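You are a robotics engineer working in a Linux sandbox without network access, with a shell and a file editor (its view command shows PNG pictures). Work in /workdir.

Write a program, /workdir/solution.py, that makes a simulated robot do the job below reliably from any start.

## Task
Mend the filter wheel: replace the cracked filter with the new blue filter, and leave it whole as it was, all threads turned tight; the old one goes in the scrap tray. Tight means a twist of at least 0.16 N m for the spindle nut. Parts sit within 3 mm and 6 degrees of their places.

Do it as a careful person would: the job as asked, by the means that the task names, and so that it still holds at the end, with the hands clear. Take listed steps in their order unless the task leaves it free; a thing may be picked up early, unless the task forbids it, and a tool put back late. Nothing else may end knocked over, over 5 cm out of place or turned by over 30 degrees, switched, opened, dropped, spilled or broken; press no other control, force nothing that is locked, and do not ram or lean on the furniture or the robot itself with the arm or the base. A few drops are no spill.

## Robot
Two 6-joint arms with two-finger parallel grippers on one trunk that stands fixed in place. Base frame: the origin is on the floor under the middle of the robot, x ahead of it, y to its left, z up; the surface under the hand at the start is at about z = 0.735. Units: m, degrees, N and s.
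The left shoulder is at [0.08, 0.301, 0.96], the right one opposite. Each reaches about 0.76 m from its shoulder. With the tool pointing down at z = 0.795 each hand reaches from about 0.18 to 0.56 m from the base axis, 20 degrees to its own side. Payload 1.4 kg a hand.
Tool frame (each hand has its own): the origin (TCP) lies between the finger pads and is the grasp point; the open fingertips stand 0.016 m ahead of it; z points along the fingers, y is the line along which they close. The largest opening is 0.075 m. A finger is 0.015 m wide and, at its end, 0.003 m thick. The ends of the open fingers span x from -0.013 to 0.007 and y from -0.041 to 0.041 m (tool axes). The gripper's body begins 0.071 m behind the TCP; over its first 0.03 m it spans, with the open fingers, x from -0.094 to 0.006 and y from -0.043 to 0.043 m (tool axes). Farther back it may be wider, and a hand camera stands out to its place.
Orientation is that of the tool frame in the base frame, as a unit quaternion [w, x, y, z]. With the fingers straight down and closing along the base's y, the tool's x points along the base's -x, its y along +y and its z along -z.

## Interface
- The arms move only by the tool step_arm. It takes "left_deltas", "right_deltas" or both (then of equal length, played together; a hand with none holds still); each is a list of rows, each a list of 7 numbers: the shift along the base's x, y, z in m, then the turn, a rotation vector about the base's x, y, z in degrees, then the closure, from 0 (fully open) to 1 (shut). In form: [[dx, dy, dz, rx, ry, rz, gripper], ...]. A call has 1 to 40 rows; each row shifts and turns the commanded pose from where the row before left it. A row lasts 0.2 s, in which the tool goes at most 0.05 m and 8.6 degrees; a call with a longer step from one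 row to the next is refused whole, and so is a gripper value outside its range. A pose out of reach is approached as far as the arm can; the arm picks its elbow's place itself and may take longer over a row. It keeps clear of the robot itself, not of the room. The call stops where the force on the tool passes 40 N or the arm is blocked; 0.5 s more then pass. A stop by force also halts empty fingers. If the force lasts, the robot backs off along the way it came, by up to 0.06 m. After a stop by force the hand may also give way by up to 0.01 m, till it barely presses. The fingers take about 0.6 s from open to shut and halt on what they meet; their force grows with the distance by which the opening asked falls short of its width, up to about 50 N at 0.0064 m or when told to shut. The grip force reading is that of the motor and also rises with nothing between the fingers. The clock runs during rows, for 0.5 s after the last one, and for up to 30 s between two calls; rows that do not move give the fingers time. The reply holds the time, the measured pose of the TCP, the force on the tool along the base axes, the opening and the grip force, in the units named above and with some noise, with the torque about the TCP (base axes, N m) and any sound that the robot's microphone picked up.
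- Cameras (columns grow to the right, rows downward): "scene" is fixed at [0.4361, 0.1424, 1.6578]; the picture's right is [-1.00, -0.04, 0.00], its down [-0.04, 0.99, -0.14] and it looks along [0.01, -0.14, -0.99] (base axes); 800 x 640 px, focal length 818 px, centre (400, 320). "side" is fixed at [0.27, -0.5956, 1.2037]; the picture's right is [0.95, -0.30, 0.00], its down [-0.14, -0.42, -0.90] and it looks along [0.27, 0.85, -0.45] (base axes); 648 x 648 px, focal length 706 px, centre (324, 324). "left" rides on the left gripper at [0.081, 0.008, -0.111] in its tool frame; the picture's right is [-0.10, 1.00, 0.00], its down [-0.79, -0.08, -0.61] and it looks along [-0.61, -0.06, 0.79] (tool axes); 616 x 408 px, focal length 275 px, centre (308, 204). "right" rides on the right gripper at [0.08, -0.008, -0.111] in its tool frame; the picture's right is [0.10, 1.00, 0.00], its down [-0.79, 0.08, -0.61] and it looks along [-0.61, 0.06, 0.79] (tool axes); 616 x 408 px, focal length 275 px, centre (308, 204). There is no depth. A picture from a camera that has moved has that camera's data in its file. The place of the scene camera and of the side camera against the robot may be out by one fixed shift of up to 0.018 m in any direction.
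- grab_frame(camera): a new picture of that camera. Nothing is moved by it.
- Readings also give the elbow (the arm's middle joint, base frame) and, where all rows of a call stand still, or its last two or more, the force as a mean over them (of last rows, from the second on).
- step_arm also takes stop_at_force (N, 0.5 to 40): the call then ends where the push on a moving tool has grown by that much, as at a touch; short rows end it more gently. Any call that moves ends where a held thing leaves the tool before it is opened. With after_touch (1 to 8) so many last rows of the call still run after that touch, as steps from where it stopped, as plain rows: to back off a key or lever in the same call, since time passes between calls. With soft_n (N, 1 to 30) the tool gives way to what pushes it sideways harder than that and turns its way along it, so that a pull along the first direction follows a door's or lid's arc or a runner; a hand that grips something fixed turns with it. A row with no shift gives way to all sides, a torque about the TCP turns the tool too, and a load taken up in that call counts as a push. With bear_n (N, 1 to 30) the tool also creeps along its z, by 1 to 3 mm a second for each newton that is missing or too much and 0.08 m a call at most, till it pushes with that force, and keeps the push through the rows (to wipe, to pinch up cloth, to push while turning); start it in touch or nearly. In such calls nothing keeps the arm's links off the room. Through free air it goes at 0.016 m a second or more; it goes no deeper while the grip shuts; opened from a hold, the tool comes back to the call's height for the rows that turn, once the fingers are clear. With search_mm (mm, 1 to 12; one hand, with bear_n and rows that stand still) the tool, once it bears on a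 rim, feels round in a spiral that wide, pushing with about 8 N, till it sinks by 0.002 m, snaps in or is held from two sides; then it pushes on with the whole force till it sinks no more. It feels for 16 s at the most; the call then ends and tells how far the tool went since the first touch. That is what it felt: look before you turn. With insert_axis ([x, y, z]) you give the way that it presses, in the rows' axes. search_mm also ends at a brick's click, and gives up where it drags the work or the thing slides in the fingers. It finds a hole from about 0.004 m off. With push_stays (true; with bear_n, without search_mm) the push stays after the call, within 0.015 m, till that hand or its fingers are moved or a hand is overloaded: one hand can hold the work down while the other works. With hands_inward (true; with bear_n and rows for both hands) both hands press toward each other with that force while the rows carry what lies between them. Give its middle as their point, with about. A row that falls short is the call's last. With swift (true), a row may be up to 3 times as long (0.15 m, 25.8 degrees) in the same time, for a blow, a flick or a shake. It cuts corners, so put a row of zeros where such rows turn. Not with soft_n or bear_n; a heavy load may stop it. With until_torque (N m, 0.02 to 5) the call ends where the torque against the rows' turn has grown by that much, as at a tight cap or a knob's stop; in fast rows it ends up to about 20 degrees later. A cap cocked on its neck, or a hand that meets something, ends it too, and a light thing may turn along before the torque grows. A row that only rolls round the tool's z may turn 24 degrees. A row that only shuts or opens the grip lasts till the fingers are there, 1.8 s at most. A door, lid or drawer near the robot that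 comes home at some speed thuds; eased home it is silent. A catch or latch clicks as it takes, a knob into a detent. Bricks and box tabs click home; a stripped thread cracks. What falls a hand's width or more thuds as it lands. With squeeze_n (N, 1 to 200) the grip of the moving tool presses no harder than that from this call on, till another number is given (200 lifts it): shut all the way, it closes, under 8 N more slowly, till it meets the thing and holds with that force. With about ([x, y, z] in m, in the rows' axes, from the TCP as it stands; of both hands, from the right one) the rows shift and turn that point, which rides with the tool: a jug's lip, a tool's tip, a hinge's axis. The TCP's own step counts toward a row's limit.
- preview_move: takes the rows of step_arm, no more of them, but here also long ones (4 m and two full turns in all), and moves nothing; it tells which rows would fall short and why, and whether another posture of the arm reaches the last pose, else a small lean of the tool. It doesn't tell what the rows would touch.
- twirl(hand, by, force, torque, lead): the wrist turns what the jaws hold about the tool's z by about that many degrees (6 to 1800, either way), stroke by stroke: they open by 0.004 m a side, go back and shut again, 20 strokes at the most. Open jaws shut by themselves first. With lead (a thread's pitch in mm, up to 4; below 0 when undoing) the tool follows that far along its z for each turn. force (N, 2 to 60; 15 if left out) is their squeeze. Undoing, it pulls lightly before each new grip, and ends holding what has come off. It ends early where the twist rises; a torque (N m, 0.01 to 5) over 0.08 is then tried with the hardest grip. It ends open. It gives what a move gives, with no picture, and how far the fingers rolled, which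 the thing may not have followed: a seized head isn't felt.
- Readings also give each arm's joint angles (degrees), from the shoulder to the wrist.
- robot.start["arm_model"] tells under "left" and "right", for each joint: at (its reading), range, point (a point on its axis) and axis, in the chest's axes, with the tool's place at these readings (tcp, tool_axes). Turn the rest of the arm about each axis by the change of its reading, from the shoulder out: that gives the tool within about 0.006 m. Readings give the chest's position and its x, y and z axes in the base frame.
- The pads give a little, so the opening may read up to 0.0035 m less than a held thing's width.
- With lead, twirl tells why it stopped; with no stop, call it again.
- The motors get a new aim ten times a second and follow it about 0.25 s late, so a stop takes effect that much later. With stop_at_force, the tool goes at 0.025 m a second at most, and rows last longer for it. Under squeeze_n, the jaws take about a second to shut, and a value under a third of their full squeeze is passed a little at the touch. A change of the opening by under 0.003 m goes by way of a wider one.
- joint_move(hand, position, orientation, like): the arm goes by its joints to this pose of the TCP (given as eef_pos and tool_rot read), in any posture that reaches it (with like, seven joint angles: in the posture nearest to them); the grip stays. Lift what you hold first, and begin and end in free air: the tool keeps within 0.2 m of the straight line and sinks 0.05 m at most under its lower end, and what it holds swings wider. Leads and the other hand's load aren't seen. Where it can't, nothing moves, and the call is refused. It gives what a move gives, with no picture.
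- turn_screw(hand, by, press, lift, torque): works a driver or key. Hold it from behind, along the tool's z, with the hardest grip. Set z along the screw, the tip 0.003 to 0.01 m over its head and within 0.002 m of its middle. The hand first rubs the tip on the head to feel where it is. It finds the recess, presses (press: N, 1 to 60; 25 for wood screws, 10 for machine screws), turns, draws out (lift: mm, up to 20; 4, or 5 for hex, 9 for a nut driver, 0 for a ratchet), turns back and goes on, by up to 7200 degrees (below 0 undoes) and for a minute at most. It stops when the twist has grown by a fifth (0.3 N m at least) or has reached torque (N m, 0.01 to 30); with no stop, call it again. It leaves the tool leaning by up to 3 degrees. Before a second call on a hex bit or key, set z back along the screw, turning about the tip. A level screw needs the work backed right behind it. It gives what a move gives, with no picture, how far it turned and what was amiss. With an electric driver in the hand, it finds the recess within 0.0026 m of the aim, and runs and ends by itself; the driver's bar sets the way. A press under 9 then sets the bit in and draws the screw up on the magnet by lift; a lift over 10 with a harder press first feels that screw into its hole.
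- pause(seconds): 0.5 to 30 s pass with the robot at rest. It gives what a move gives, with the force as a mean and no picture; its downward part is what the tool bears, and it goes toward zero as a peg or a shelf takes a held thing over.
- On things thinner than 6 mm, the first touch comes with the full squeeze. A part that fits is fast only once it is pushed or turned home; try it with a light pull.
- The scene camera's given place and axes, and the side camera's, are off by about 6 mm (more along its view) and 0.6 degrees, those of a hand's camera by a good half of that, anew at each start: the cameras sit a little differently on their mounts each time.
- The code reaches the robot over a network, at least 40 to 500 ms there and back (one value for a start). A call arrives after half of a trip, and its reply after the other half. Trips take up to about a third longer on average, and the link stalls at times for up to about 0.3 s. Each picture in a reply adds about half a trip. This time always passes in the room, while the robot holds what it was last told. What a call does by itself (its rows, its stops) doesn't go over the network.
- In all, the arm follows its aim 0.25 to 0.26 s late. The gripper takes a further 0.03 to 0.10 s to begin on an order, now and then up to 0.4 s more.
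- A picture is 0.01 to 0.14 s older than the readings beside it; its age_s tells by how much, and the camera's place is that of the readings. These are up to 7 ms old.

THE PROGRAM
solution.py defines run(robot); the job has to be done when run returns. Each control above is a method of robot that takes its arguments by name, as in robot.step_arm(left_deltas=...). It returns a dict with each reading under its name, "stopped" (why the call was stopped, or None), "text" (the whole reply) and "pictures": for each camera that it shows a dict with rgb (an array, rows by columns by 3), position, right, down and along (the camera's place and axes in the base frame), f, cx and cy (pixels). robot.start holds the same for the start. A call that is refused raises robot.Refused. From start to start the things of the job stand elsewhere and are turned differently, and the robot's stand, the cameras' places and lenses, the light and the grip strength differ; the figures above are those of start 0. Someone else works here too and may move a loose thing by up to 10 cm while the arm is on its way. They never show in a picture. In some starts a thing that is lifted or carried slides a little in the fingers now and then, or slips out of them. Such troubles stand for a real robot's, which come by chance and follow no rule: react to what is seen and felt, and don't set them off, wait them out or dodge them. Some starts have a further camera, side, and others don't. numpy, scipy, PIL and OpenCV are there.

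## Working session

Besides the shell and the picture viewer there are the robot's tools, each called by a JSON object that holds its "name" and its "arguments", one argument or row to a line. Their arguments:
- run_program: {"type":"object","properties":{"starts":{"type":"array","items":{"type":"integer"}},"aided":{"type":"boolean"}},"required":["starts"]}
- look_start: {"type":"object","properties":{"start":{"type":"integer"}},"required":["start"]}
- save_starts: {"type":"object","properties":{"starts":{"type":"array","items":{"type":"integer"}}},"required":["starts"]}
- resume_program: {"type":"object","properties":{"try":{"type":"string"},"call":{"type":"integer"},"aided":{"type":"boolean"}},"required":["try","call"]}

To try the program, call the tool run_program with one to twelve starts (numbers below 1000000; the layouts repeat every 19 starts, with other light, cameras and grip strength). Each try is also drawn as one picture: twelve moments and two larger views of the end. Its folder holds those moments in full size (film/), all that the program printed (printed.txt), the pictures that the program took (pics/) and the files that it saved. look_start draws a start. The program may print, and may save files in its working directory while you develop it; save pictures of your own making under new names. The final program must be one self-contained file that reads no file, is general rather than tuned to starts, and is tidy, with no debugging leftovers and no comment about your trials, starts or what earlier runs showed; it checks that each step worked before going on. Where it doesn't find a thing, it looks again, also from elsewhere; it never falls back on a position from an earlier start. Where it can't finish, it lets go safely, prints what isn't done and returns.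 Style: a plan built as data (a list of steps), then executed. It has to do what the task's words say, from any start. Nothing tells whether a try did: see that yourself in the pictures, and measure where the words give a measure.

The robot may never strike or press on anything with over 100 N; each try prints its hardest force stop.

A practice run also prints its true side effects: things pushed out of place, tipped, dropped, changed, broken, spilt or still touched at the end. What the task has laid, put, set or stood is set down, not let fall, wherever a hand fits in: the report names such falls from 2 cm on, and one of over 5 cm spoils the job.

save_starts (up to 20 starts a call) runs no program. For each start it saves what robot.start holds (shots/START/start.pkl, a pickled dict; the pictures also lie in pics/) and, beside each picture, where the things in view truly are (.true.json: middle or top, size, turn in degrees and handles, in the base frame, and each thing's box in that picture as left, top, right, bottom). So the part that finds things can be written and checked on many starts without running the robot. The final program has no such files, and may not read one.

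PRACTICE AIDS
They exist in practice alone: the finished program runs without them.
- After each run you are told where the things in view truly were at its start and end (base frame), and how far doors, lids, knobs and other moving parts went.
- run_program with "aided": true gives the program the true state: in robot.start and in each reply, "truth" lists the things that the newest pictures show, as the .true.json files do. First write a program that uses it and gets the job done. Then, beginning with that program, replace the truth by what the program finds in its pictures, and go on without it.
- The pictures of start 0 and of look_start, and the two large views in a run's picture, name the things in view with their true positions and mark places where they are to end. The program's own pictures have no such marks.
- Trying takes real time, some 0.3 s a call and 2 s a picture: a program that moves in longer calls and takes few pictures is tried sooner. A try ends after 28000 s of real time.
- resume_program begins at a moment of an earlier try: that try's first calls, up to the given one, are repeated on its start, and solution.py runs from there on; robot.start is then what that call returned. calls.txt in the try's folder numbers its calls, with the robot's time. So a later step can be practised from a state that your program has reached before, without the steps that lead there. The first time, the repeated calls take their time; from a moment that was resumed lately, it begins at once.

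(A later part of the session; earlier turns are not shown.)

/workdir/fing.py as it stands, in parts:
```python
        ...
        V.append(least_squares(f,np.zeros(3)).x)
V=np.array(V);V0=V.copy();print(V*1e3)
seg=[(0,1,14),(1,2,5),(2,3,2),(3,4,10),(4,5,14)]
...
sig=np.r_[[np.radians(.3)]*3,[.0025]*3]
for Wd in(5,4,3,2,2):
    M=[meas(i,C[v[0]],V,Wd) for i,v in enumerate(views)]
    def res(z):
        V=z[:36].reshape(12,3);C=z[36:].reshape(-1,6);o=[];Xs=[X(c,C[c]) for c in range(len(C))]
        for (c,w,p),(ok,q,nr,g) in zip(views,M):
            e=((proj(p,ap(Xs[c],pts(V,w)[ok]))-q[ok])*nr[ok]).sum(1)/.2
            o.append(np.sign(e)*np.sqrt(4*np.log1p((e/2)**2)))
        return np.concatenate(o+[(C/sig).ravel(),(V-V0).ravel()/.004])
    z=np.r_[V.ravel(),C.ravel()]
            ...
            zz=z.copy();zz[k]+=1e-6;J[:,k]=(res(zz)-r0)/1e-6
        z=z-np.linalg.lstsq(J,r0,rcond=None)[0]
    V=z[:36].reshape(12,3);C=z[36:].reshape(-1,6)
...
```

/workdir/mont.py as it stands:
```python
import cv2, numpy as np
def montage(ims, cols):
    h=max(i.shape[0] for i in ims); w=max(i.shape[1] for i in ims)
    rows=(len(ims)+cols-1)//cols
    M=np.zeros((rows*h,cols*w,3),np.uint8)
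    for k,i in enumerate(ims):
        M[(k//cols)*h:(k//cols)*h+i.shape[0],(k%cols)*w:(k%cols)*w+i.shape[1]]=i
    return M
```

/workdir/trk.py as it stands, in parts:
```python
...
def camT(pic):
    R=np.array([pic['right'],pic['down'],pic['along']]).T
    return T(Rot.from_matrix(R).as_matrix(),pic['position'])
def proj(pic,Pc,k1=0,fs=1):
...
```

```bash
cd /workdir; python3 - <<'E'
s=open('fing.py').read()
s=s.replace("V=np.array(V);V0=V.copy();print(V*1e3)","""V=np.array([[-42,0,-25],[-6,0,14],[5,0,17],[6,-2.6,17],[6,-7.4,-10],[6,-22,-46]])*1e-3
V=np.vstack([V,V*[1,-1,1]]);V0=V.copy()""")
s=s.replace("(V-V0).ravel()/.004]","(V-V0).ravel()/np.array([.0003,.002,.002]+[.002]*12+[.002,.002,.0003]).reshape(1,-1).repeat(2,0).ravel(),(V[:6]*[1,-1,1]-V[6:]).ravel()/.0002]")
s=s.replace("z=z-np.linalg.lstsq(J,r0,rcond=None)[0]","z=z-.7*np.linalg.lstsq(J,r0,rcond=None)[0]")
s=s.replace("for Wd in(5,4,3,2,2):","for Wd in(5,4,3,2,2,2):")
open('fing.py','w').write(s)
E
time python3 fing.py | tail -28
```

```text
left [ 0.0805  0.008  -0.1107] [-28.4878 -31.3559  91.7337] [0.0006 0.0007 0.0001]
right [ 0.0805 -0.0078 -0.1106] [-30.5962 -27.7175  81.1078] [0.0003 0.0002 0.0002]
0.0679534285737157 [87, 85, 88, 89, 88, 83, 80, 85, 88, 90, 90, 90, 85, 81, 81, 83, 88, 89, 90, 90, 81, 82, 82, 89, 89, 89, 90, 90, 90, 85, 79, 71, 90, 88, 88, 90, 84, 83, 78, 87, 89, 89, 89, 90, 86, 86, 84, 86, 80, 75, 83, 86, 87, 89, 84, 90, 86, 83, 84, 85, 83, 85, 90, 87, 89, 89, 81, 87, 85, 86, 86, 90, 89, 84]
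[[-42.005   -1.6669 -26.9165]
 [ -7.5126   0.3817  11.4811]
 [  5.8059  -0.1735  16.4412]
 [  7.0402  -2.6451  16.1316]
 [  7.1907  -7.4705 -11.9053]
 [  7.383  -21.5449 -46.0345]
 [-41.8712   1.8749 -27.0543]
 [ -7.6228  -0.2528  11.5841]
 [  5.7837   0.2082  16.4812]
 [  7.0498   2.7132  16.1474]
 [  7.2756   7.6012 -11.8671]
 [  7.476   21.8056 -45.9513]]
(0, 'left') [ 0.0898 -0.4213 -0.0134] [ 0.4001 -2.251  -4.1104]
(0, 'right') [-0.199  -0.2353 -0.039 ] [ 2.33   -0.263   2.6712]
(1, 'left') [ 0.22    0.1546 -0.0579] [-1.6779  2.0713  1.4374]
(1, 'right') [ 0.1847  0.1443 -0.1495] [ 1.211  -1.2579 -0.3631]
(2, 'left') [ 0.0689 -0.018   0.065 ] [-1.0225 -3.3683  2.5542]
(2, 'right') [ 0.1213 -0.1755 -0.0447] [ 3.6936 -0.5306 -0.3052]
(3, 'left') [-0.4657 -0.268   0.1643] [-1.1122 -4.327   0.6933]
(3, 'right') [ 0.7919  0.0467 -0.1189] [-1.9804  0.5804  5.7139]
(4, 'left') [-0.0665  0.2783 -0.172 ] [ 1.3703  0.4926 -2.6338]
(4, 'right') [0.5136 0.4185 0.2563] [ 0.3364 -2.1996  0.6434]
(5, 'left') [ 0.319  -0.1626 -0.2526] [-2.7832  3.068   6.7054]
(5, 'right') [-0.0001  0.0752  0.3444] [0.5047 0.599  3.539 ]
[0.2609 0.2321 0.2135] [2.3807 1.7079 2.7495] [ 0.8969 -0.4975  0.6006] [ 1.031  -0.2425  1.4428]
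real	0m25.562s
user	0m30.770s
sys	0m0.788s
```

```bash
cd /workdir; mkdir -p src; cat > src/a_geom.py <<'E'
import cv2
import numpy as np
from scipy.spatial.transform import Rotation

inv = np.linalg.inv
norm = np.linalg.norm
MM = 0.001
UP = np.array([0.0, 0.0, 1.0])


# ---------------------------------------------------------------- poses

def pose(rot=None, at=(0, 0, 0)):
    matrix = np.eye(4)
    if rot is not None:
        matrix[:3, :3] = rot
    matrix[:3, 3] = at
    return matrix


def turn(vector):
    """Rotation matrix of a rotation vector in degrees."""
    return Rotation.from_rotvec(np.array(vector, float), degrees=True).as_matrix()


def turn_of(rot):
    return Rotation.from_matrix(rot).as_rotvec(degrees=True)


def spun(degrees):
    return pose(turn(UP * degrees))


def shift(x=0.0, y=0.0, z=0.0):
    return pose(at=(x, y, z))


def carry(frame, points):
    return np.asarray(points) @ frame[:3, :3].T + frame[:3, 3]


def heading(vector):
    return np.degrees(np.arctan2(vector[1], vector[0]))


def wrap(degrees, period=360.0):
    return (degrees + period / 2) % period - period / 2


def unit(vectors):
    return vectors / np.maximum(norm(vectors, axis=-1, keepdims=True), 1e-12)


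def tool_turn(yaw, lean):
    """Fingers down, leaning out by `lean` towards the heading `yaw`."""
    return turn(UP * yaw) @ turn([0, -lean, 0]) @ np.diag([-1.0, 1.0, -1.0])


E
cat > src/b_vision.py <<'E'
# ---------------------------------------------------------------- pictures

class View:
    """A picture with its camera; `fingers` masks what the hand itself hides."""

    def __init__(self, picture, camera=None):
        axes = np.array([picture["right"], picture["down"], picture["along"]]).T
        self.given = pose(Rotation.from_matrix(axes).as_matrix(), picture["position"])
        self.camera = self.given if camera is None else camera
        self.rgb = np.asarray(picture["rgb"])
        self.image = cv2.GaussianBlur(self.rgb.astype(np.float32), (0, 0), 0.6)
        self.focal = picture["f"]
        self.centre = np.array([picture["cx"], picture["cy"]]) - 0.5
        self.fingers = np.zeros(self.rgb.shape[:2], np.uint8)

    @property
    def eye(self):
        return self.camera[:3, 3]

    def project(self, points):
        local = (np.asarray(points) - self.eye) @ self.camera[:3, :3]
        return local[..., :2] / np.maximum(local[..., 2:], 1e-3) * self.focal + self.centre

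    def normals(self, points, tangents):
        along = unit(self.project(points + 1e-4 * tangents) - self.project(points))
        return np.stack([along[..., 1], -along[..., 0]], -1)

    def shows(self, pixels, margin=4):
        size = np.array(self.rgb.shape[1::-1])
        inside = ((pixels > margin) & (pixels < size - 1 - margin)).all(-1)
        index = np.clip(pixels, 0, size - 1).astype(int)
        return inside & (self.fingers[index[..., 1], index[..., 0]] == 0)

    def sample(self, pixels, image=None):
        pixels = np.asarray(pixels, np.float32)
        flat = pixels.reshape(-1, pixels.shape[-2], 2)
        image = self.image if image is None else image
        values = cv2.remap(image, flat[..., 0], flat[..., 1], cv2.INTER_CUBIC,
                           borderMode=cv2.BORDER_REPLICATE)
        return values.reshape(pixels.shape[:-1] + image.shape[2:])

    def edges(self, pixels, normals, reach):
        """Offset and strength of the best edge within `reach` pixels along each normal."""
        steps = np.arange(-reach - 1, reach + 1.01, 0.5)
        across = np.c_[-normals[:, 1], normals[:, 0]][:, None]
        line = pixels[:, None] + steps[None, :, None] * normals[:, None]
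        profile = sum(self.sample(line + side * across) for side in (-0.7, 0, 0.7)) / 3
        slope = norm(profile[:, 2:] - profile[:, :-2], axis=2)
        steps = steps[1:-1]
        inner = slope[:, 1:-1]
        peaks = (inner >= slope[:, :-2]) & (inner >= slope[:, 2:])
        merit = peaks * inner * np.exp(-0.5 * (steps[1:-1] / (0.8 * reach)) ** 2)
        rows, best = np.arange(len(pixels)), merit.argmax(1) + 1
        before, peak, after = (slope[rows, best + k] for k in (-1, 0, 1))
        offset = steps[best] + 0.25 * (before - after) / np.minimum(before - 2 * peak + after, -1e-6)
        return offset, peak * (merit.max(1) > 0)


def circle(radius, z, x=0.0, y=0.0, spacing=2.0 * MM):
    count = int(np.clip(2 * np.pi * radius / spacing, 14, 110))
    angle = np.arange(count) * 2 * np.pi / count
    cos, sin = np.cos(angle), np.sin(angle)
    return (np.c_[x + radius * cos, y + radius * sin, np.full(count, z)],
            np.c_[-sin, cos, np.zeros(count)])


def segment(start, end, count):
    start, end = np.array(start, float), np.array(end, float)
    share = (np.arange(count)[:, None] + 0.5) / count
    return start + share * (end - start), np.tile(unit(end - start), (count, 1))


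def joined(pieces):
    return np.vstack([p[0] for p in pieces]), np.vstack([p[1] for p in pieces])


def hidden(points, eye, drums, slack=0.6 * MM):
    """Which points lie behind upright drums (x, y, radius, foot, top) as seen from `eye`."""
    ray = eye - points
    rise = np.where(abs(ray[:, 2]) < 1e-6, 1e-6, ray[:, 2])
    result = np.zeros(len(points), bool)
    for x, y, radius, foot, top in drums:
        enter = np.clip((foot + abs(slack) / 2 - points[:, 2]) / rise, 0, 1)
        leave = np.clip((top - slack - points[:, 2]) / rise, 0, 1)
        off = points[:, :2] - (x, y)
        nearest = np.clip(-(off * ray[:, :2]).sum(1) / ((ray[:, :2] ** 2).sum(1) + 1e-12), enter, leave)
        result |= (leave > enter) & (norm(off + nearest[:, None] * ray[:, :2], axis=1) < radius - slack)
    return result


class Shape:
    """A rigid thing: its edges, the drums that hide edges, and drums whose flanks show."""

    def __init__(self, edges, drums, flanks=()):
        self.points, self.tangents = joined(edges)
        self.drums, self.flanks = list(drums), list(flanks)

    def outline(self, view, place, others=()):
        """The edge points, with tangents, that the view shows of the thing at `place`."""
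        eye = carry(inv(place), view.eye)
        pieces = [(self.points, self.tangents)]
        for x, y, radius, foot, top in self.flanks:
            distance = norm(eye[:2] - (x, y))
            if distance > 1.5 * radius:
                for side in (-1, 1):
                    angle = np.arctan2(eye[1] - y, eye[0] - x) + side * np.arccos(radius / distance)
                    u, v = x + radius * np.cos(angle), y + radius * np.sin(angle)
                    pieces.append(segment((u, v, foot), (u, v, top), max(2, int((top - foot) / (3 * MM)))))
        points, tangents = joined(pieces)
        placed = carry(place, points)
        seen = ~hidden(points, eye, self.drums) & view.shows(view.project(placed))
        for shape, where in others:
            back = inv(where)
            seen &= ~hidden(carry(back, placed), carry(back, view.eye), shape.drums, -1.5 * MM)
        return points[seen], tangents[seen]


class Fit:
    """A place found in a picture, the share of the outline that matched, and its scatter."""

    def __init__(self, place, share, count, scatter):
        self.place, self.share, self.count, self.scatter = place, share, count, scatter


def nudged(place, change):
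    return place @ pose(turn(change[:3]), change[3:])


def track(view, shape, guess, spread, others=(), reaches=(5, 4, 3, 2, 2), start=None):
    """Fit a shape's edges to a picture. `spread` is the prior about `guess`: three
    turns (degrees) and three shifts (m) in the shape's own axes."""
    spread = np.array(spread, float)
    relative = np.eye(4) if start is None else inv(guess) @ start
    change = np.r_[turn_of(relative[:3, :3]), relative[:3, 3]]
    probes = np.diag([1e-3] * 3 + [1e-6] * 3)
    for reach in reaches:
        place = nudged(guess, change)
        points, tangents = shape.outline(view, place, others)
        if len(points) < 10:
            return Fit(guess, 0.0, 0, spread)
        pixels = view.project(carry(place, points))
        normals = view.normals(carry(place, points), tangents @ place[:3, :3].T)
        offset, strength = view.edges(pixels, normals, reach)
        found = pixels + offset[:, None] * normals
        trust = np.clip((strength - 3) / 12, 0, 1)

        def misfit(trial):
            return ((view.project(carry(nudged(guess, trial), points)) - found) * normals).sum(1)

        base = misfit(change)
        slopes = np.array([(misfit(change + probe) - base) / probe.sum() for probe in probes]).T
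        step = np.zeros(6)
        for _ in range(6):
            error = base + slopes @ step
            weight = trust / (1 + (error / (0.2 * reach)) ** 2) / 0.4 ** 2
            normal = slopes.T @ (weight[:, None] * slopes) + np.diag(spread ** -2.0)
            step = -np.linalg.solve(normal, slopes.T @ (weight * base) + change / spread ** 2)
        change = change + step
    matched = (abs(base + slopes @ step) < 0.6) & (strength > 5)
    return Fit(nudged(guess, change), matched.mean(), int(matched.sum()), np.sqrt(np.diag(inv(normal))))


# ---------------------------------------------------------------- the hand in its own picture

MOUNT = {"left": pose(turn([-28.488, -31.356, 91.734]), (0.0805, 0.0080, -0.1107)),
         "right": pose(turn([-30.596, -27.718, 81.108]), (0.0805, -0.0078, -0.1106))}
FINGER = MM * np.array([[-41.9, 1.8, -27.0], [-7.6, -0.3, 11.5], [5.8, 0.2, 16.45],
                        [7.05, 2.7, 16.15], [7.2, 7.5, -11.9], [7.4, 21.7, -46.0]])
FULL_OPENING = 0.075


def finger_corners(side, opening):
    return (FINGER + (0, opening / 2, 0)) * (1, side, 1)


def finger_edges(opening):
    """Outline points of both fingers in the tool's frame; normals point off the finger."""
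    pieces = []
    for side in (-1, 1):
        corners = finger_corners(side, opening)
        for k, count in enumerate((16, 6, 2, 12, 16)):
            points, tangents = segment(corners[k], corners[k + 1], count)
            pieces.append((points, side * tangents))
    return joined(pieces)


def mask_fingers(view, tool, opening):
    height, width = view.fingers.shape
    lowest = height
    for side in (-1, 1):
        corners = view.project(carry(tool, finger_corners(side, opening)))
        lowest = min(lowest, corners[0, 1] - 3)
        feet = [(corners[-1, 0] + side * 70, corners[-1, 1] + 60), (corners[0, 0], height)]
        cv2.fillPoly(view.fingers, [np.int32(np.round(np.vstack([corners, feet])))], 1)
    view.fingers[int(lowest):, width // 6:-width // 8] = 1
    view.fingers = cv2.dilate(view.fingers, np.ones((5, 5), np.uint8))


def find_mount(side, shots):
    """The camera's true place on the hand, from (picture, opening) pairs; None if unclear."""
    nominal = MOUNT[side]
    views = [(View(picture, nominal), *finger_edges(opening)) for picture, opening in shots]
    grid = np.mgrid[-10:10.1:1.25, -10:10.1:1.25, -10:10.1:1.25].reshape(3, -1).T * MM
    contrast = 0
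    for view, points, tangents in views:
        grey = cv2.GaussianBlur(view.image.mean(2), (0, 0), 1.5)
        pixels, out = view.project(points - grid[:, None]), 2 * view.normals(points, tangents)
        step = view.sample(pixels + out, grey) - view.sample(pixels - out, grey)
        contrast = contrast + np.clip(step, -20, 60).sum(1)
    change = np.r_[0, 0, 0, grid[contrast.argmax()]]
    spread = np.array([0.25] * 3 + [2.5 * MM] * 3)
    probes = np.diag([1e-3] * 3 + [1e-6] * 3)

    def mounted(trial):
        return pose(turn(trial[:3]) @ nominal[:3, :3], nominal[:3, 3] + trial[3:])

    def pixels_at(trial):
        for view, _, _ in views:
            view.camera = mounted(trial)
        return [view.project(points) for view, points, _ in views]

    for reach in (4, 3, 2, 2, 2):
        pixels = pixels_at(change)
        normals = [view.normals(points, tangents) for view, points, tangents in views]
        found = [view.edges(p, n, reach) for (view, _, _), p, n in zip(views, pixels, normals)]
        offset, strength = (np.concatenate(part) for part in zip(*found))
        pixels, normals = np.vstack(pixels), np.vstack(normals)
        slopes = np.array([((np.vstack(pixels_at(change + probe)) - pixels) * normals).sum(1) / probe.sum()
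                           for probe in probes]).T
        step = np.zeros(6)
        for _ in range(6):
            weight = (strength > 10) / (1 + ((slopes @ step - offset) / (0.15 * reach)) ** 2) / 0.3 ** 2
            normal = slopes.T @ (weight[:, None] * slopes) + np.diag(spread ** -2.0)
            step = np.linalg.solve(normal, slopes.T @ (weight * offset) - change / spread ** 2)
        change = change + step
    matched = (abs(slopes @ step - offset) < 0.6) & (strength > 10)
    return mounted(change) if matched.mean() > 0.55 else None


E
cat > src/dev.py <<'E'
import pickle, time
np.set_printoptions(precision=2,suppress=True,linewidth=200)
LOG=open('log.txt','w'); SHOTS=[]
def log(*a): print(*a,file=LOG,flush=True)
def keep(tag,view,**k):
    SHOTS.append(dict(tag=tag,rgb=view.rgb,camera=view.camera,given=view.given,fingers=view.fingers,f=view.focal,centre=view.centre,**k))
def dump(): pickle.dump(SHOTS,open('shots.pkl','wb'))
def truth(r,name):
    return [(t['centre'],t['yaw'],t['tilt']) for t in r.get('truth',[]) if t['name']==name]
def ring_of(r,z,R=.045): return [circle(r,z,R*np.cos(a),R*np.sin(a),3*MM) for a in np.radians(30+60*np.arange(6))]
C4=[(-1,-1),(1,-1),(1,1),(-1,1)]
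PLATE=[segment((C4[i][0]*.0799,C4[i][1]*.0799,.0198),(C4[(i+1)%4][0]*.0799,C4[(i+1)%4][1]*.0799,.0198),30) for i in range(4)]+[circle(.00377,.0236,.069*x,.069*y) for x,y in C4]
COVERED=Shape(PLATE+[circle(.064,.06)]+ring_of(.0133,.06),[(0,0,.064,.056,.060),(0,0,.064,.026,.032),(0,0,.018,.06,.076),(0,0,.023,.076,.09),(0,0,.014,.097,.112)])
class Arm:
    def __init__(s,robot,side):
        s.robot=robot;s.side=side;s.grip=0.;s.note(robot.start);s.mount=MOUNT[side]
    def note(s,r):
        s.r=r;q=r[s.side+'_tool_rot']
        s.tool=pose(Rotation.from_quat([*q[1:],q[0]]).as_matrix(),r[s.side+'_eef_pos']);s.opening=r[s.side+'_grip_width']
        s.force=np.array(r[s.side+'_wrist_force']);s.torque=np.array(r[s.side+'_wrist_torque']);return r
    def step(s,rows,**k):
        return s.note(s.robot.step_arm(**{s.side+'_deltas':[[float(v) for v in r] for r in rows]},**k))
    def move(s,goal,pace=.02,**k):
        d=goal[:3,3]-s.tool[:3,3];w=turn_of(goal[:3,:3]@s.tool[:3,:3].T)
        n=int(min(40,max(1,np.ceil(norm(d)/pace),np.ceil(norm(w)/6))))
        return s.step([[*(d/n),*(w/n),s.grip]]*n,**k)
    def settle(s,goal,tol=.5*MM,pace=.02):
        for i in range(6):
            s.move(goal,pace)
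            if norm(goal[:3,3]-s.tool[:3,3])<tol:break
    def jaws(s,opening,**k):
        s.grip=float(np.clip((.0752-opening)/.0752,0,1));return s.step([[0]*6+[s.grip]],**k)
    def shot(s):
        s.f=s.robot.grab_frame(camera=s.side);return s.f['pictures'][s.side]
    def look(s):
        v=View(s.shot());v.tool=v.given@inv(MOUNT[s.side]);v.camera=v.tool@s.mount;mask_fingers(v,v.tool,s.opening);return v
    def calibrate(s):
        sh=[]
        for w in(.03,.075):
            s.jaws(w);sh.append((s.shot(),s.opening))
        s.mount=find_mount(s.side,sh);log('mount',(s.mount[:3,3]-MOUNT[s.side][:3,3])*1e3)
    def state(s): return f"t={s.r['clock']} p={s.tool[:3,3]*1e3} F={s.force} M={s.torque} w={s.opening*1e3:.1f} g={s.r[s.side+'_grasp_force']} stop={s.r['stopped']}"+''.join(' | '+l for l in s.r['text'].split('\n') if not l.startswith(('left_','right_','chest','clock','left joints','right joints')))
def coarse(view,shape,guess,span=.015,others=()):
    pts,tg=shape.outline(view,guess,others);P=carry(guess,pts);n=view.normals(P,tg@guess[:3,:3].T)
    g=np.arange(-span,span+1e-6,.001);grid=np.array([(x,y,z) for x in g for y in g for z in(-.006,0,.006)])
    U=view.project(P+grid[:,None]);im=cv2.GaussianBlur(view.image,(0,0),1)
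    sc=np.minimum(norm(view.sample(U+n,im)-view.sample(U-n,im),axis=-1),40).sum(1)
    return pose(at=grid[sc.argmax()])@guess
WIDE=[5,5,5,.02,.02,.02]
def err(a,b):
    d=inv(b)@a;return f"{d[:3,3]*1e3} {turn_of(d[:3,:3])}"
E
cat > src/exp.py <<'E'
def run(robot):
    try: go(robot)
    finally: dump()
def go(robot):
    a=Arm(robot,'left');a.calibrate()
    (c,yaw,_),=truth(robot.start,'filter module');W=pose(turn(UP*yaw),(c[0],c[1],.735))
    h=heading(W[:3,3]-(.06,.3,0))
    G=inv(W)@pose(tool_turn(h,0),W[:3,3])
    a.move(W@shift(z=.16)@G)
    v=a.look();f=track(v,COVERED,coarse(v,COVERED,W),WIDE);M=f.place;log(f.share,f.count,f.scatter,err(M,W));keep('a',v,M=M)
    for z in(.135,.135,.108,.108):
        a.settle(M@shift(z=z)@G);v=a.look();f=track(v,COVERED,M,WIDE);M=f.place;keep('b',v,M=M)
        log(z,f.share,err(M,W),'tool',err(v.tool@inv(G),M),'cam-read',err(v.tool,a.tool))
    for i in range(8):
        r=a.note(robot.twirl(hand='left',by=-180 if i else -60,force=15,lead=-1.0));log(a.state())
        v=a.look();keep('tw',v,M=M);log(truth(a.f,'spindle nut'),truth(a.f,'filter module'),truth(a.f,'belt pulley'))
        if 'came' in r['text'] or 'come' in r['text']:break
E
cat > build.sh <<'E'
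cat src/a_geom.py src/b_vision.py src/dev.py src/${1:-exp}.py > solution.py; python3 -m py_compile solution.py
E
sh build.sh
```

```text
(no output)
```

{"name": "run_program", "arguments": {
  "starts": [0],
  "aided": true
}}

```text
start 0: the program ran to its end; ended at 112 s after 46 calls; force stops 0; side effects: fw pulley is still touched; picture: runs/004_start0/film.png
truly, at the start (base frame, m): filter module middle [0.49, 0.202, 0.786], turned -94.0 degrees; blue filter middle [0.583, 0.045, 0.744], turned -150.0 degrees; baffle ring middle [0.445, 0.205, 0.786], turned -94.0 degrees; teal filter middle [0.465, 0.165, 0.776], turned -94.0 degrees; baffle ring middle [0.465, 0.165, 0.786], turned -94.0 degrees; green filter middle [0.51, 0.162, 0.776], turned -94.0 degrees; baffle ring middle [0.51, 0.162, 0.786], turned -94.0 degrees; yellow filter middle [0.535, 0.199, 0.776], turned -94.0 degrees; baffle ring middle [0.535, 0.199, 0.786], turned -94.0 degrees; red filter middle [0.515, 0.239, 0.776], turned -94.0 degrees; baffle ring middle [0.515, 0.239, 0.786], turned -94.0 degrees; purple filter middle [0.47, 0.242, 0.776], turned -94.0 degrees; baffle ring middle [0.47, 0.242, 0.786], turned -94.0 degrees; wheel cover middle [0.49, 0.202, 0.801], turned -94.0 degrees; belt pulley middle [0.49, 0.202, 0.818], turned -94.0 degrees; spindle nut middle [0.49, 0.202, 0.834], turned -94.0 degrees
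truly, at the end (base frame, m): filter module middle [0.49, 0.202, 0.786], turned -94.0 degrees; blue filter middle [0.583, 0.045, 0.744], turned -150.0 degrees; baffle ring middle [0.445, 0.205, 0.786], turned -94.0 degrees; teal filter middle [0.465, 0.165, 0.776], turned -94.0 degrees; baffle ring middle [0.465, 0.165, 0.786], turned -94.0 degrees; green filter middle [0.51, 0.162, 0.776], turned -94.0 degrees; baffle ring middle [0.509, 0.162, 0.786], turned -94.0 degrees; yellow filter middle [0.535, 0.199, 0.776], turned -94.0 degrees; baffle ring middle [0.535, 0.199, 0.786], turned -94.0 degrees; red filter middle [0.515, 0.239, 0.776], turned -94.0 degrees; baffle ring middle [0.515, 0.239, 0.786], turned -94.0 degrees; purple filter middle [0.47, 0.242, 0.776], turned -94.0 degrees; baffle ring middle [0.47, 0.242, 0.786], turned -94.0 degrees; wheel cover middle [0.489, 0.202, 0.801], turned -94.0 degrees; belt pulley middle [0.49, 0.201, 0.818], turned -101.0 degrees; spindle nut middle [0.49, 0.202, 0.835], turned -10.0 degrees
```

```bash
cd /workdir; cat $(ls -d runs/* | tail -1)/log.txt
```

```text
mount [ 0.31 -2.59 -4.28]
0.9786666666666667 367 [0.06 0.05 0.03 0.   0.   0.  ] [ 0.58 -5.64  0.19] [-1.5  -0.74 -0.77]
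0.135 0.9611111111111111 [-0.71 -5.02  0.3 ] [-1.54 -0.81 -0.55] tool [  1.04  -0.82 136.8 ] [ 0.23 -0.08 -0.08] cam-read [-0.19  0.28 -0.29] [ 0.03  0.01 -0.08]
0.135 0.9508670520231214 [-0.32 -4.5   0.76] [-1.42 -0.77 -0.58] tool [ -1.13  -0.61 134.68] [-0.01 -0.06  0.08] cam-read [-0.12  0.7  -0.2 ] [-0.03  0.03 -0.1 ]
0.108 0.932475884244373 [ 0.65 -4.7   0.12] [-1.51 -0.75 -0.76] tool [ -1.21  -0.07 108.96] [-0.14  0.11  0.08] cam-read [ 0.11  0.38 -0.02] [ 0.02  0.02 -0.03]
0.108 0.9320388349514563 [ 0.81 -4.1   0.5 ] [-1.46 -0.83 -0.74] tool [ -0.42  -1.32 106.85] [-0.29  0.14  0.24] cam-read [0.32 0.08 0.68] [-0.03  0.11 -0.09]
t=42.6 p=[489.  204.8 843.3] F=[ 4.1 -0.7  0.1] M=[0. 0. 0.] w=39.7 g=0.0 stop=None | fingers rolled: -60.0 | strokes: 2
[([0.49, 0.202, 0.834], -57.0, 0)] [([0.49, 0.202, 0.786], -94.0, 0)] [([0.49, 0.202, 0.818], -94.0, 0)]
t=69.0 p=[487.3 207.2 842.6] F=[-2.1 -1.5 -0.2] M=[ 0.13 -0.04  0.01] w=25.0 g=13.3 stop=the arm has no room for the strokes | fingers rolled: -43.0 | strokes: 4 | stopped: the arm has no room for the strokes
[([0.49, 0.202, 0.835], -18.0, 0)] [([0.49, 0.202, 0.786], -94.0, 0)] [([0.49, 0.202, 0.818], -94.0, 0)]
t=100.1 p=[483.4 219.6 839.5] F=[-1.   0.1  2.6] M=[ 0.03  0.   -0.01] w=0.0 g=27.2 stop=the grip shut on nothing | fingers rolled: -2.0 | strokes: 2 | stopped: the grip shut on nothing
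[([0.49, 0.202, 0.835], -10.0, 0)] [([0.49, 0.202, 0.786], -94.0, 0)] [([0.49, 0.201, 0.818], -101.0, 0)]
t=102.5 p=[483.4 219.6 839.5] F=[-0.6  1.5  1.4] M=[ 0.01 -0.03 -0.02] w=0.0 g=27.2 stop=the jaws are shut, and hold nothing | fingers rolled: 0.0 | strokes: 0 | stopped: the jaws are shut, and hold nothing
[([0.49, 0.202, 0.835], -10.0, 0)] [([0.49, 0.202, 0.786], -94.0, 0)] [([0.49, 0.201, 0.818], -101.0, 0)]
t=104.9 p=[483.4 219.6 839.5] F=[-1.2  1.4  2.3] M=[ 0.03 -0.06 -0.01] w=0.0 g=27.0 stop=the jaws are shut, and hold nothing | fingers rolled: 0.0 | strokes: 0 | stopped: the jaws are shut, and hold nothing
[([0.49, 0.202, 0.835], -10.0, 0)] [([0.49, 0.202, 0.786], -94.0, 0)] [([0.49, 0.201, 0.818], -101.0, 0)]
t=107.3 p=[483.4 219.6 839.5] F=[-1.6  1.4  1.7] M=[ 0.06 -0.06  0.01] w=0.0 g=27.6 stop=the jaws are shut, and hold nothing | fingers rolled: 0.0 | strokes: 0 | stopped: the jaws are shut, and hold nothing
[([0.49, 0.202, 0.835], -10.0, 0)] [([0.49, 0.202, 0.786], -94.0, 0)] [([0.49, 0.201, 0.818], -101.0, 0)]
t=109.7 p=[483.5 219.6 839.5] F=[-0.6  1.8  2.1] M=[ 0.03 -0.07 -0.02] w=0.0 g=27.4 stop=the jaws are shut, and hold nothing | fingers rolled: 0.0 | strokes: 0 | stopped: the jaws are shut, and hold nothing
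[([0.49, 0.202, 0.835], -10.0, 0)] [([0.49, 0.202, 0.786], -94.0, 0)] [([0.49, 0.201, 0.818], -101.0, 0)]
t=112.1 p=[483.5 219.6 839.5] F=[0.2 0.6 1.7] M=[-0.02 -0.07  0.02] w=0.0 g=26.8 stop=the jaws are shut, and hold nothing | fingers rolled: 0.0 | strokes: 0 | stopped: the jaws are shut, and hold nothing
[([0.49, 0.202, 0.835], -10.0, 0)] [([0.49, 0.202, 0.786], -94.0, 0)] [([0.49, 0.201, 0.818], -101.0, 0)]
```

```bash
cd /workdir; cat > show.py <<'E'
import sys,pickle,glob,cv2,numpy as np
from mont import *
# usage: show.py run idx,idx,.. x0 y0 x1 y1 zoom cols
run=sorted(glob.glob('runs/*'))[-1] if sys.argv[1]=='last' else sorted(glob.glob('runs/'+sys.argv[1]+'*'))[0]
S=pickle.load(open(run+'/shots.pkl','rb'))
if len(sys.argv)==2: print(' '.join(f"{i}:{s['tag']}" for i,s in enumerate(S)));sys.exit()
idx=[int(i) for i in sys.argv[2].split(',')]
x0,y0,x1,y1,z,cols=map(float,sys.argv[3:9]) if len(sys.argv)>3 else (158,0,458,280,2,3)
ims=[]
for k in idx:
    s=S[k];i=s['rgb'] if isinstance(s['rgb'],np.ndarray) else cv2.imdecode(np.frombuffer(s['rgb'],np.uint8),1)
    i=i[int(y0):int(y1),int(x0):int(x1),::-1];i=(255*(i/255.)**0.75).astype(np.uint8)
    i=cv2.resize(i,None,fx=z,fy=z,interpolation=cv2.INTER_CUBIC)
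    for col,P in zip([(0,255,0),(0,255,255),(255,0,255)],s.get('marks',[])):
        for u in P: cv2.circle(i,tuple(np.round((u-[x0,y0]+.5)*z-.5).astype(int).tolist()),1,col,-1)
    cv2.putText(i,f"{k}:{s['tag']}",(4,18),0,.6,(0,255,255),2);ims.append(i)
cv2.imwrite('v/a.png',montage(ims,int(cols)))
E
python3 show.py last 4,5,6,7 188 30 428 260 2 4
```

```text
(no output)
```

View /workdir/v/a.png

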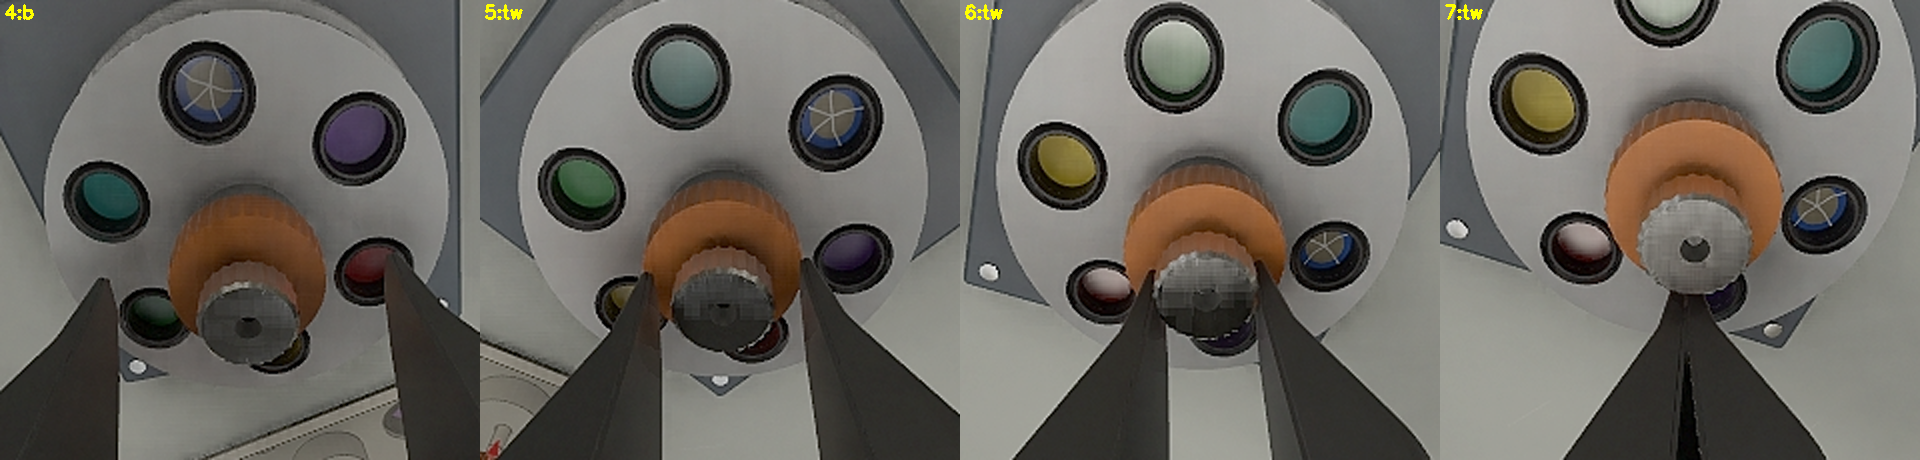

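```bash
cd /workdir; cat > src/c_kin.py <<'E'
# ---------------------------------------------------------------- reach

ARM_FOOT = {"left": np.array([0.06, 0.3, 0.96]), "right": np.array([0.06, -0.3, 0.96])}
UPPER_ARM, FOREARM, FOREARM_KINK = 0.264, 0.2523, 13.76


def joint_slack(side, tool):
    """Degrees left to the nearest joint limit at this tool pose; negative out of reach."""
    wrist = carry(tool, (-0.044, 0, -0.1663)) - ARM_FOOT[side]
    out = unit(wrist * (1, 1, 0))
    across = np.cross(UP, out)
    fingers = tool[:3, 2]
    link = unit(fingers - (fingers @ across) * across)
    reach = wrist - 0.074 * link - 0.02 * out
    span = norm(reach)
    if span >= UPPER_ARM + FOREARM:
        return -1000 * (span - UPPER_ARM - FOREARM) - 10
    elbow = np.arccos((span ** 2 - UPPER_ARM ** 2 - FOREARM ** 2) / (2 * UPPER_ARM * FOREARM))
    shoulder = (np.arctan2(reach @ out, reach[2])
                - np.arctan2(FOREARM * np.sin(elbow), UPPER_ARM + FOREARM * np.cos(elbow)))
    pitch = np.degrees(np.arctan2(link @ out, link[2]) - shoulder - elbow) - FOREARM_KINK
    roll = np.degrees(np.arccos(np.clip(tool[:3, 0] @ np.cross(across, link), -1, 1)))
    return min(88 - abs(wrap(pitch)), 118 - roll, (np.degrees(elbow) - 10) / 2, 161 - np.degrees(elbow))


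E
cat src/a_geom.py src/c_kin.py > t.py; cat >> t.py <<'E'
import pickle
L=pickle.load(open('runs/002_start0/log.pkl','rb'))
for f in L[:11:2]:
    m=f['move'];q=m['left_tool_rot'];print(m['left_joint angles'],joint_slack('left',pose(Rotation.from_quat([*q[1:],q[0]]).as_matrix(),m['left_eef_pos'])))
for z in(.75,.79,.845,.88):
  print('z',z)
  for r in(.3,.36,.44,.48,.5,.52,.54,.58,.62,.66,.70,.73,.75):
    o=[]
    for A in(0,30,45,60):
        ok=[l for l in range(0,90) if min(joint_slack('left',pose(tool_turn(y,l),(.06+r,.3,z))) for y in(-A,0,A))>4]
        o.append(ok[0] if ok else None)
    print(' ',r,o,end=';')
  print()
E
python3 t.py
```

```text
[11.9, 27.4, 0.0, 81.5, 71.2, 90.0, 11.6] 16.80296671231065
[11.7, 53.0, 0.0, 52.4, 74.8, 89.9, 11.8] 13.191822835333141
[11.7, 53.0, 0.0, 52.4, 74.8, 89.9, 11.8] 13.266250756055456
[18.3, 44.4, 0.0, 68.3, 67.7, 90.0, -71.3] 20.435155369358313
[12.8, 41.5, 0.0, 70.7, 67.8, 90.4, 2.7] 20.2360318288533
[11.8, 58.8, 0.0, 38.3, 87.7, 90.0, 2.0] 0.03227586700944585
z 0.75
  0.3 [0, 0, 0, 0];  0.36 [0, 0, 0, 0];  0.44 [0, 0, 0, 0];  0.48 [0, 0, 0, 0];  0.5 [4, 4, 4, 4];  0.52 [9, 9, 9, 9];  0.54 [14, 14, 15, 16];  0.58 [23, 25, 28, 37];  0.62 [33, 36, 43, 62];  0.66 [43, 49, 60, None];  0.7 [55, 65, None, None];  0.73 [68, None, None, None];  0.75 [None, None, None, None];
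z 0.79
  0.3 [0, 0, 0, 0];  0.36 [0, 0, 0, 0];  0.44 [0, 0, 0, 0];  0.48 [0, 0, 0, 0];  0.5 [5, 5, 5, 5];  0.52 [10, 10, 10, 10];  0.54 [14, 15, 16, 18];  0.58 [24, 26, 29, 39];  0.62 [33, 37, 44, 62];  0.66 [43, 49, 59, None];  0.7 [55, 64, None, None];  0.73 [66, None, None, None];  0.75 [78, None, None, None];
z 0.845
  0.3 [0, 0, 0, 0];  0.36 [0, 0, 0, 0];  0.44 [0, 0, 0, 0];  0.48 [3, 3, 3, 3];  0.5 [8, 8, 8, 8];  0.52 [12, 13, 13, 14];  0.54 [17, 18, 20, 24];  0.58 [26, 29, 33, 44];  0.62 [35, 39, 46, 64];  0.66 [45, 51, 61, 83];  0.7 [56, 64, 80, None];  0.73 [66, 79, None, None];  0.75 [75, None, None, None];
z 0.88
  0.3 [0, 0, 0, 0];  0.36 [0, 0, 0, 0];  0.44 [0, 0, 0, 0];  0.48 [5, 5, 5, 5];  0.5 [10, 10, 10, 10];  0.52 [15, 15, 17, 19];  0.54 [19, 21, 23, 29];  0.58 [28, 31, 36, 48];  0.62 [37, 42, 49, 67];  0.66 [47, 53, 63, 83];  0.7 [58, 65, 80, None];  0.73 [67, 79, None, None];  0.75 [75, None, None, None];
```

```bash
cd /workdir; cat > build.sh <<'E'
cat src/a_geom.py src/b_vision.py src/c_kin.py src/dev.py src/${1:-exp}.py > solution.py; python3 -m py_compile solution.py
E
cat > src/exp.py <<'E'
def run(robot):
    try: go(robot)
    finally: dump()
def go(robot):
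    a=Arm(robot,'left');a.calibrate()
    (c,yaw,_),=truth(robot.start,'filter module');W=pose(turn(UP*yaw),(c[0],c[1],.735))
    h=heading(W[:3,3]-(.06,.3,0));M=W
    first=True
    for dx,dy,z,yw,ln in [(-.05,0,.17,0,5),(0,0,.15,0,16),(0,0,.15,30,16),(0,0,.15,60,18),(0,0,.15,0,16),(0,0,.15,-30,16),(0,0,.15,-60,18),(0,0,.15,0,16),(0,0,.17,0,30),(-.05,0,.15,0,10),(-.1,0,.15,0,0),(-.1,0,.2,0,10),(-.05,.1,.16,0,10),(-.05,.13,.09,0,10),(-.05,.1,.16,0,10),(-.05,-.1,.16,0,10),(-.05,-.1,.16,40,10),(.02,-.08,.16,0,25),(-.12,0,.16,0,0),(-.13,0,.08,0,10),(-.15,0,.16,0,10),(0,0,.15,0,16)]:
        g=pose(tool_turn(h+yw,ln),W[:3,3]+turn(UP*h)@(dx,dy,z))
        a.move(g);v=a.look()
        f=track(v,COVERED,coarse(v,COVERED,M,.03 if first else .015),WIDE,reaches=(6,6,5,4,3,2,2));first=False
        if f.share>.6:M=f.place
        log(dx,dy,z,yw,ln,round(f.share,2),f.count,'tool err',(carry(W@inv(f.place),v.tool[:3,3])-v.tool[:3,3])*1e3,turn_of(W[:3,:3]@f.place[:3,:3].T),a.force);keep('a',v,M=f.place,W=W,tool=v.tool,share=f.share,r={k:x for k,x in a.r.items() if k not in('truth','pictures')},mount=a.mount)
E
sh build.sh
```

```text
(no output)
```

{"name": "run_program", "arguments": {
  "starts": [12,15,7,5],
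  "aided": true
}}

```text
start 12: the program ran to its end; ended at 61 s after 48 calls; force stops 0; side effects: none; picture: runs/005_start12/film.png
truly, at the start (base frame, m): filter module middle [0.537, 0.092, 0.786], turned -91.0 degrees; blue filter middle [0.541, -0.088, 0.744], turned 133.0 degrees; baffle ring middle [0.492, 0.093, 0.786], turned -91.0 degrees; teal filter middle [0.514, 0.054, 0.776], turned -91.0 degrees; baffle ring middle [0.514, 0.054, 0.786], turned -91.0 degrees; green filter middle [0.559, 0.053, 0.776], turned -91.0 degrees; baffle ring middle [0.559, 0.053, 0.786], turned -91.0 degrees; yellow filter middle [0.582, 0.092, 0.776], turned -91.0 degrees; baffle ring middle [0.582, 0.092, 0.786], turned -91.0 degrees; red filter middle [0.56, 0.131, 0.776], turned -91.0 degrees; baffle ring middle [0.56, 0.131, 0.786], turned -91.0 degrees; purple filter middle [0.515, 0.132, 0.776], turned -91.0 degrees; baffle ring middle [0.515, 0.132, 0.786], turned -91.0 degrees; wheel cover middle [0.537, 0.092, 0.801], turned -91.0 degrees; belt pulley middle [0.537, 0.092, 0.818], turned -91.0 degrees; spindle nut middle [0.537, 0.092, 0.834], turned -91.0 degrees
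truly, at the end (base frame, m): filter module middle [0.537, 0.092, 0.786], turned -91.0 degrees; blue filter middle [0.541, -0.088, 0.744], turned 133.0 degrees; baffle ring middle [0.492, 0.093, 0.786], turned -91.0 degrees; teal filter middle [0.514, 0.054, 0.776], turned -91.0 degrees; baffle ring middle [0.514, 0.054, 0.786], turned -91.0 degrees; green filter middle [0.559, 0.053, 0.776], turned -91.0 degrees; baffle ring middle [0.559, 0.053, 0.786], turned -91.0 degrees; yellow filter middle [0.582, 0.092, 0.776], turned -91.0 degrees; baffle ring middle [0.582, 0.092, 0.786], turned -91.0 degrees; red filter middle [0.56, 0.131, 0.776], turned -91.0 degrees; baffle ring middle [0.56, 0.131, 0.786], turned -91.0 degrees; purple filter middle [0.515, 0.132, 0.776], turned -91.0 degrees; baffle ring middle [0.515, 0.132, 0.786], turned -91.0 degrees; wheel cover middle [0.537, 0.092, 0.801], turned -91.0 degrees; belt pulley middle [0.537, 0.092, 0.818], turned -91.0 degrees; spindle nut middle [0.537, 0.092, 0.834], turned -91.0 degrees

start 15: the program ran to its end; ended at 65 s after 48 calls; force stops 0; side effects: none; picture: runs/005_start15/film.png
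truly, at the start (base frame, m): filter module middle [0.435, 0.244, 0.786], turned -96.0 degrees; blue filter middle [0.543, -0.017, 0.744], turned -7.0 degrees; baffle ring middle [0.391, 0.249, 0.786], turned -96.0 degrees; teal filter middle [0.409, 0.208, 0.776], turned -96.0 degrees; baffle ring middle [0.409, 0.208, 0.786], turned -96.0 degrees; green filter middle [0.454, 0.203, 0.776], turned -96.0 degrees; baffle ring middle [0.454, 0.203, 0.786], turned -96.0 degrees; yellow filter middle [0.48, 0.24, 0.776], turned -96.0 degrees; baffle ring middle [0.48, 0.24, 0.786], turned -96.0 degrees; red filter middle [0.462, 0.281, 0.776], turned -96.0 degrees; baffle ring middle [0.462, 0.281, 0.786], turned -96.0 degrees; purple filter middle [0.417, 0.285, 0.776], turned -96.0 degrees; baffle ring middle [0.417, 0.285, 0.786], turned -96.0 degrees; wheel cover middle [0.435, 0.244, 0.801], turned -96.0 degrees; belt pulley middle [0.435, 0.244, 0.818], turned -96.0 degrees; spindle nut middle [0.435, 0.244, 0.834], turned -96.0 degrees
truly, at the end (base frame, m): filter module middle [0.435, 0.244, 0.786], turned -96.0 degrees; blue filter middle [0.543, -0.017, 0.744], turned -7.0 degrees; baffle ring middle [0.391, 0.249, 0.786], turned -96.0 degrees; teal filter middle [0.409, 0.208, 0.776], turned -96.0 degrees; baffle ring middle [0.409, 0.208, 0.786], turned -96.0 degrees; green filter middle [0.454, 0.203, 0.776], turned -96.0 degrees; baffle ring middle [0.454, 0.203, 0.786], turned -96.0 degrees; baffle ring middle [0.48, 0.24, 0.786], turned -96.0 degrees; red filter middle [0.462, 0.281, 0.776], turned -96.0 degrees; baffle ring middle [0.462, 0.281, 0.786], turned -96.0 degrees; purple filter middle [0.417, 0.285, 0.776], turned -96.0 degrees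; baffle ring middle [0.417, 0.285, 0.786], turned -96.0 degrees; wheel cover middle [0.435, 0.244, 0.801], turned -96.0 degrees; belt pulley middle [0.435, 0.244, 0.818], turned -96.0 degrees; spindle nut middle [0.435, 0.244, 0.834], turned -96.0 degrees; cracked filter middle [0.391, 0.249, 0.776], turned -96.0 degrees

start 7: the program ran to its end; ended at 58 s after 48 calls; force stops 0; side effects: none; picture: runs/005_start7/film.png
truly, at the start (base frame, m): filter module middle [0.528, 0.209, 0.786], turned -24.0 degrees; blue filter middle [0.381, 0.11, 0.744], turned 146.0 degrees; baffle ring middle [0.51, 0.167, 0.786], turned -24.0 degrees; teal filter middle [0.555, 0.172, 0.776], turned -24.0 degrees; baffle ring middle [0.555, 0.172, 0.786], turned -24.0 degrees; green filter middle [0.573, 0.213, 0.776], turned -24.0 degrees; baffle ring middle [0.573, 0.213, 0.786], turned -24.0 degrees; yellow filter middle [0.547, 0.25, 0.776], turned -24.0 degrees; baffle ring middle [0.547, 0.25, 0.786], turned -24.0 degrees; red filter middle [0.502, 0.245, 0.776], turned -24.0 degrees; baffle ring middle [0.502, 0.245, 0.786], turned -24.0 degrees; purple filter middle [0.484, 0.204, 0.776], turned -24.0 degrees; baffle ring middle [0.484, 0.204, 0.786], turned -24.0 degrees; wheel cover middle [0.528, 0.209, 0.801], turned -24.0 degrees; belt pulley middle [0.528, 0.209, 0.818], turned -24.0 degrees; spindle nut middle [0.528, 0.209, 0.834], turned -24.0 degrees
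truly, at the end (base frame, m): filter module middle [0.528, 0.209, 0.786], turned -24.0 degrees; blue filter middle [0.381, 0.11, 0.744], turned 146.0 degrees; baffle ring middle [0.51, 0.167, 0.786], turned -24.0 degrees; teal filter middle [0.555, 0.172, 0.776], turned -24.0 degrees; baffle ring middle [0.555, 0.172, 0.786], turned -24.0 degrees; green filter middle [0.573, 0.213, 0.776], turned -24.0 degrees; baffle ring middle [0.573, 0.213, 0.786], turned -24.0 degrees; yellow filter middle [0.547, 0.25, 0.776], turned -24.0 degrees; baffle ring middle [0.547, 0.25, 0.786], turned -24.0 degrees; red filter middle [0.502, 0.245, 0.776], turned -24.0 degrees; baffle ring middle [0.502, 0.245, 0.786], turned -24.0 degrees; purple filter middle [0.484, 0.204, 0.776], turned -24.0 degrees; baffle ring middle [0.484, 0.204, 0.786], turned -24.0 degrees; wheel cover middle [0.528, 0.209, 0.801], turned -24.0 degrees; belt pulley middle [0.528, 0.209, 0.818], turned -24.0 degrees; spindle nut middle [0.528, 0.209, 0.834], turned -24.0 degrees

start 5: the program ran to its end; ended at 52 s after 48 calls; force stops 0; side effects: none; picture: runs/005_start5/film.png
truly, at the start (base frame, m): filter module middle [0.541, 0.162, 0.786], turned -86.0 degrees; blue filter middle [0.76, 0.084, 0.744], turned 83.0 degrees; baffle ring middle [0.496, 0.159, 0.786], turned -86.0 degrees; teal filter middle [0.521, 0.121, 0.776], turned -86.0 degrees; baffle ring middle [0.521, 0.121, 0.786], turned -86.0 degrees; green filter middle [0.566, 0.124, 0.776], turned -86.0 degrees; baffle ring middle [0.566, 0.124, 0.786], turned -86.0 degrees; yellow filter middle [0.586, 0.165, 0.776], turned -86.0 degrees; baffle ring middle [0.586, 0.165, 0.786], turned -86.0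 degrees; red filter middle [0.561, 0.202, 0.776], turned -86.0 degrees; baffle ring middle [0.561, 0.202, 0.786], turned -86.0 degrees; purple filter middle [0.516, 0.199, 0.776], turned -86.0 degrees; baffle ring middle [0.516, 0.199, 0.786], turned -86.0 degrees; wheel cover middle [0.541, 0.162, 0.801], turned -86.0 degrees; belt pulley middle [0.541, 0.162, 0.818], turned -86.0 degrees; spindle nut middle [0.541, 0.162, 0.834], turned -86.0 degrees
truly, at the end (base frame, m): filter module middle [0.541, 0.162, 0.786], turned -86.0 degrees; blue filter middle [0.76, 0.084, 0.744], turned 83.0 degrees; baffle ring middle [0.496, 0.159, 0.786], turned -86.0 degrees; teal filter middle [0.521, 0.121, 0.776], turned -86.0 degrees; baffle ring middle [0.521, 0.121, 0.786], turned -86.0 degrees; green filter middle [0.566, 0.124, 0.776], turned -86.0 degrees; baffle ring middle [0.566, 0.124, 0.786], turned -86.0 degrees; yellow filter middle [0.586, 0.165, 0.776], turned -86.0 degrees; baffle ring middle [0.586, 0.165, 0.786], turned -86.0 degrees; red filter middle [0.561, 0.202, 0.776], turned -86.0 degrees; baffle ring middle [0.561, 0.202, 0.786], turned -86.0 degrees; purple filter middle [0.516, 0.199, 0.776], turned -86.0 degrees; baffle ring middle [0.516, 0.199, 0.786], turned -86.0 degrees; wheel cover middle [0.541, 0.162, 0.801], turned -86.0 degrees; belt pulley middle [0.541, 0.162, 0.818], turned -86.0 degrees; spindle nut middle [0.541, 0.162, 0.834], turned -86.0 degrees
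```

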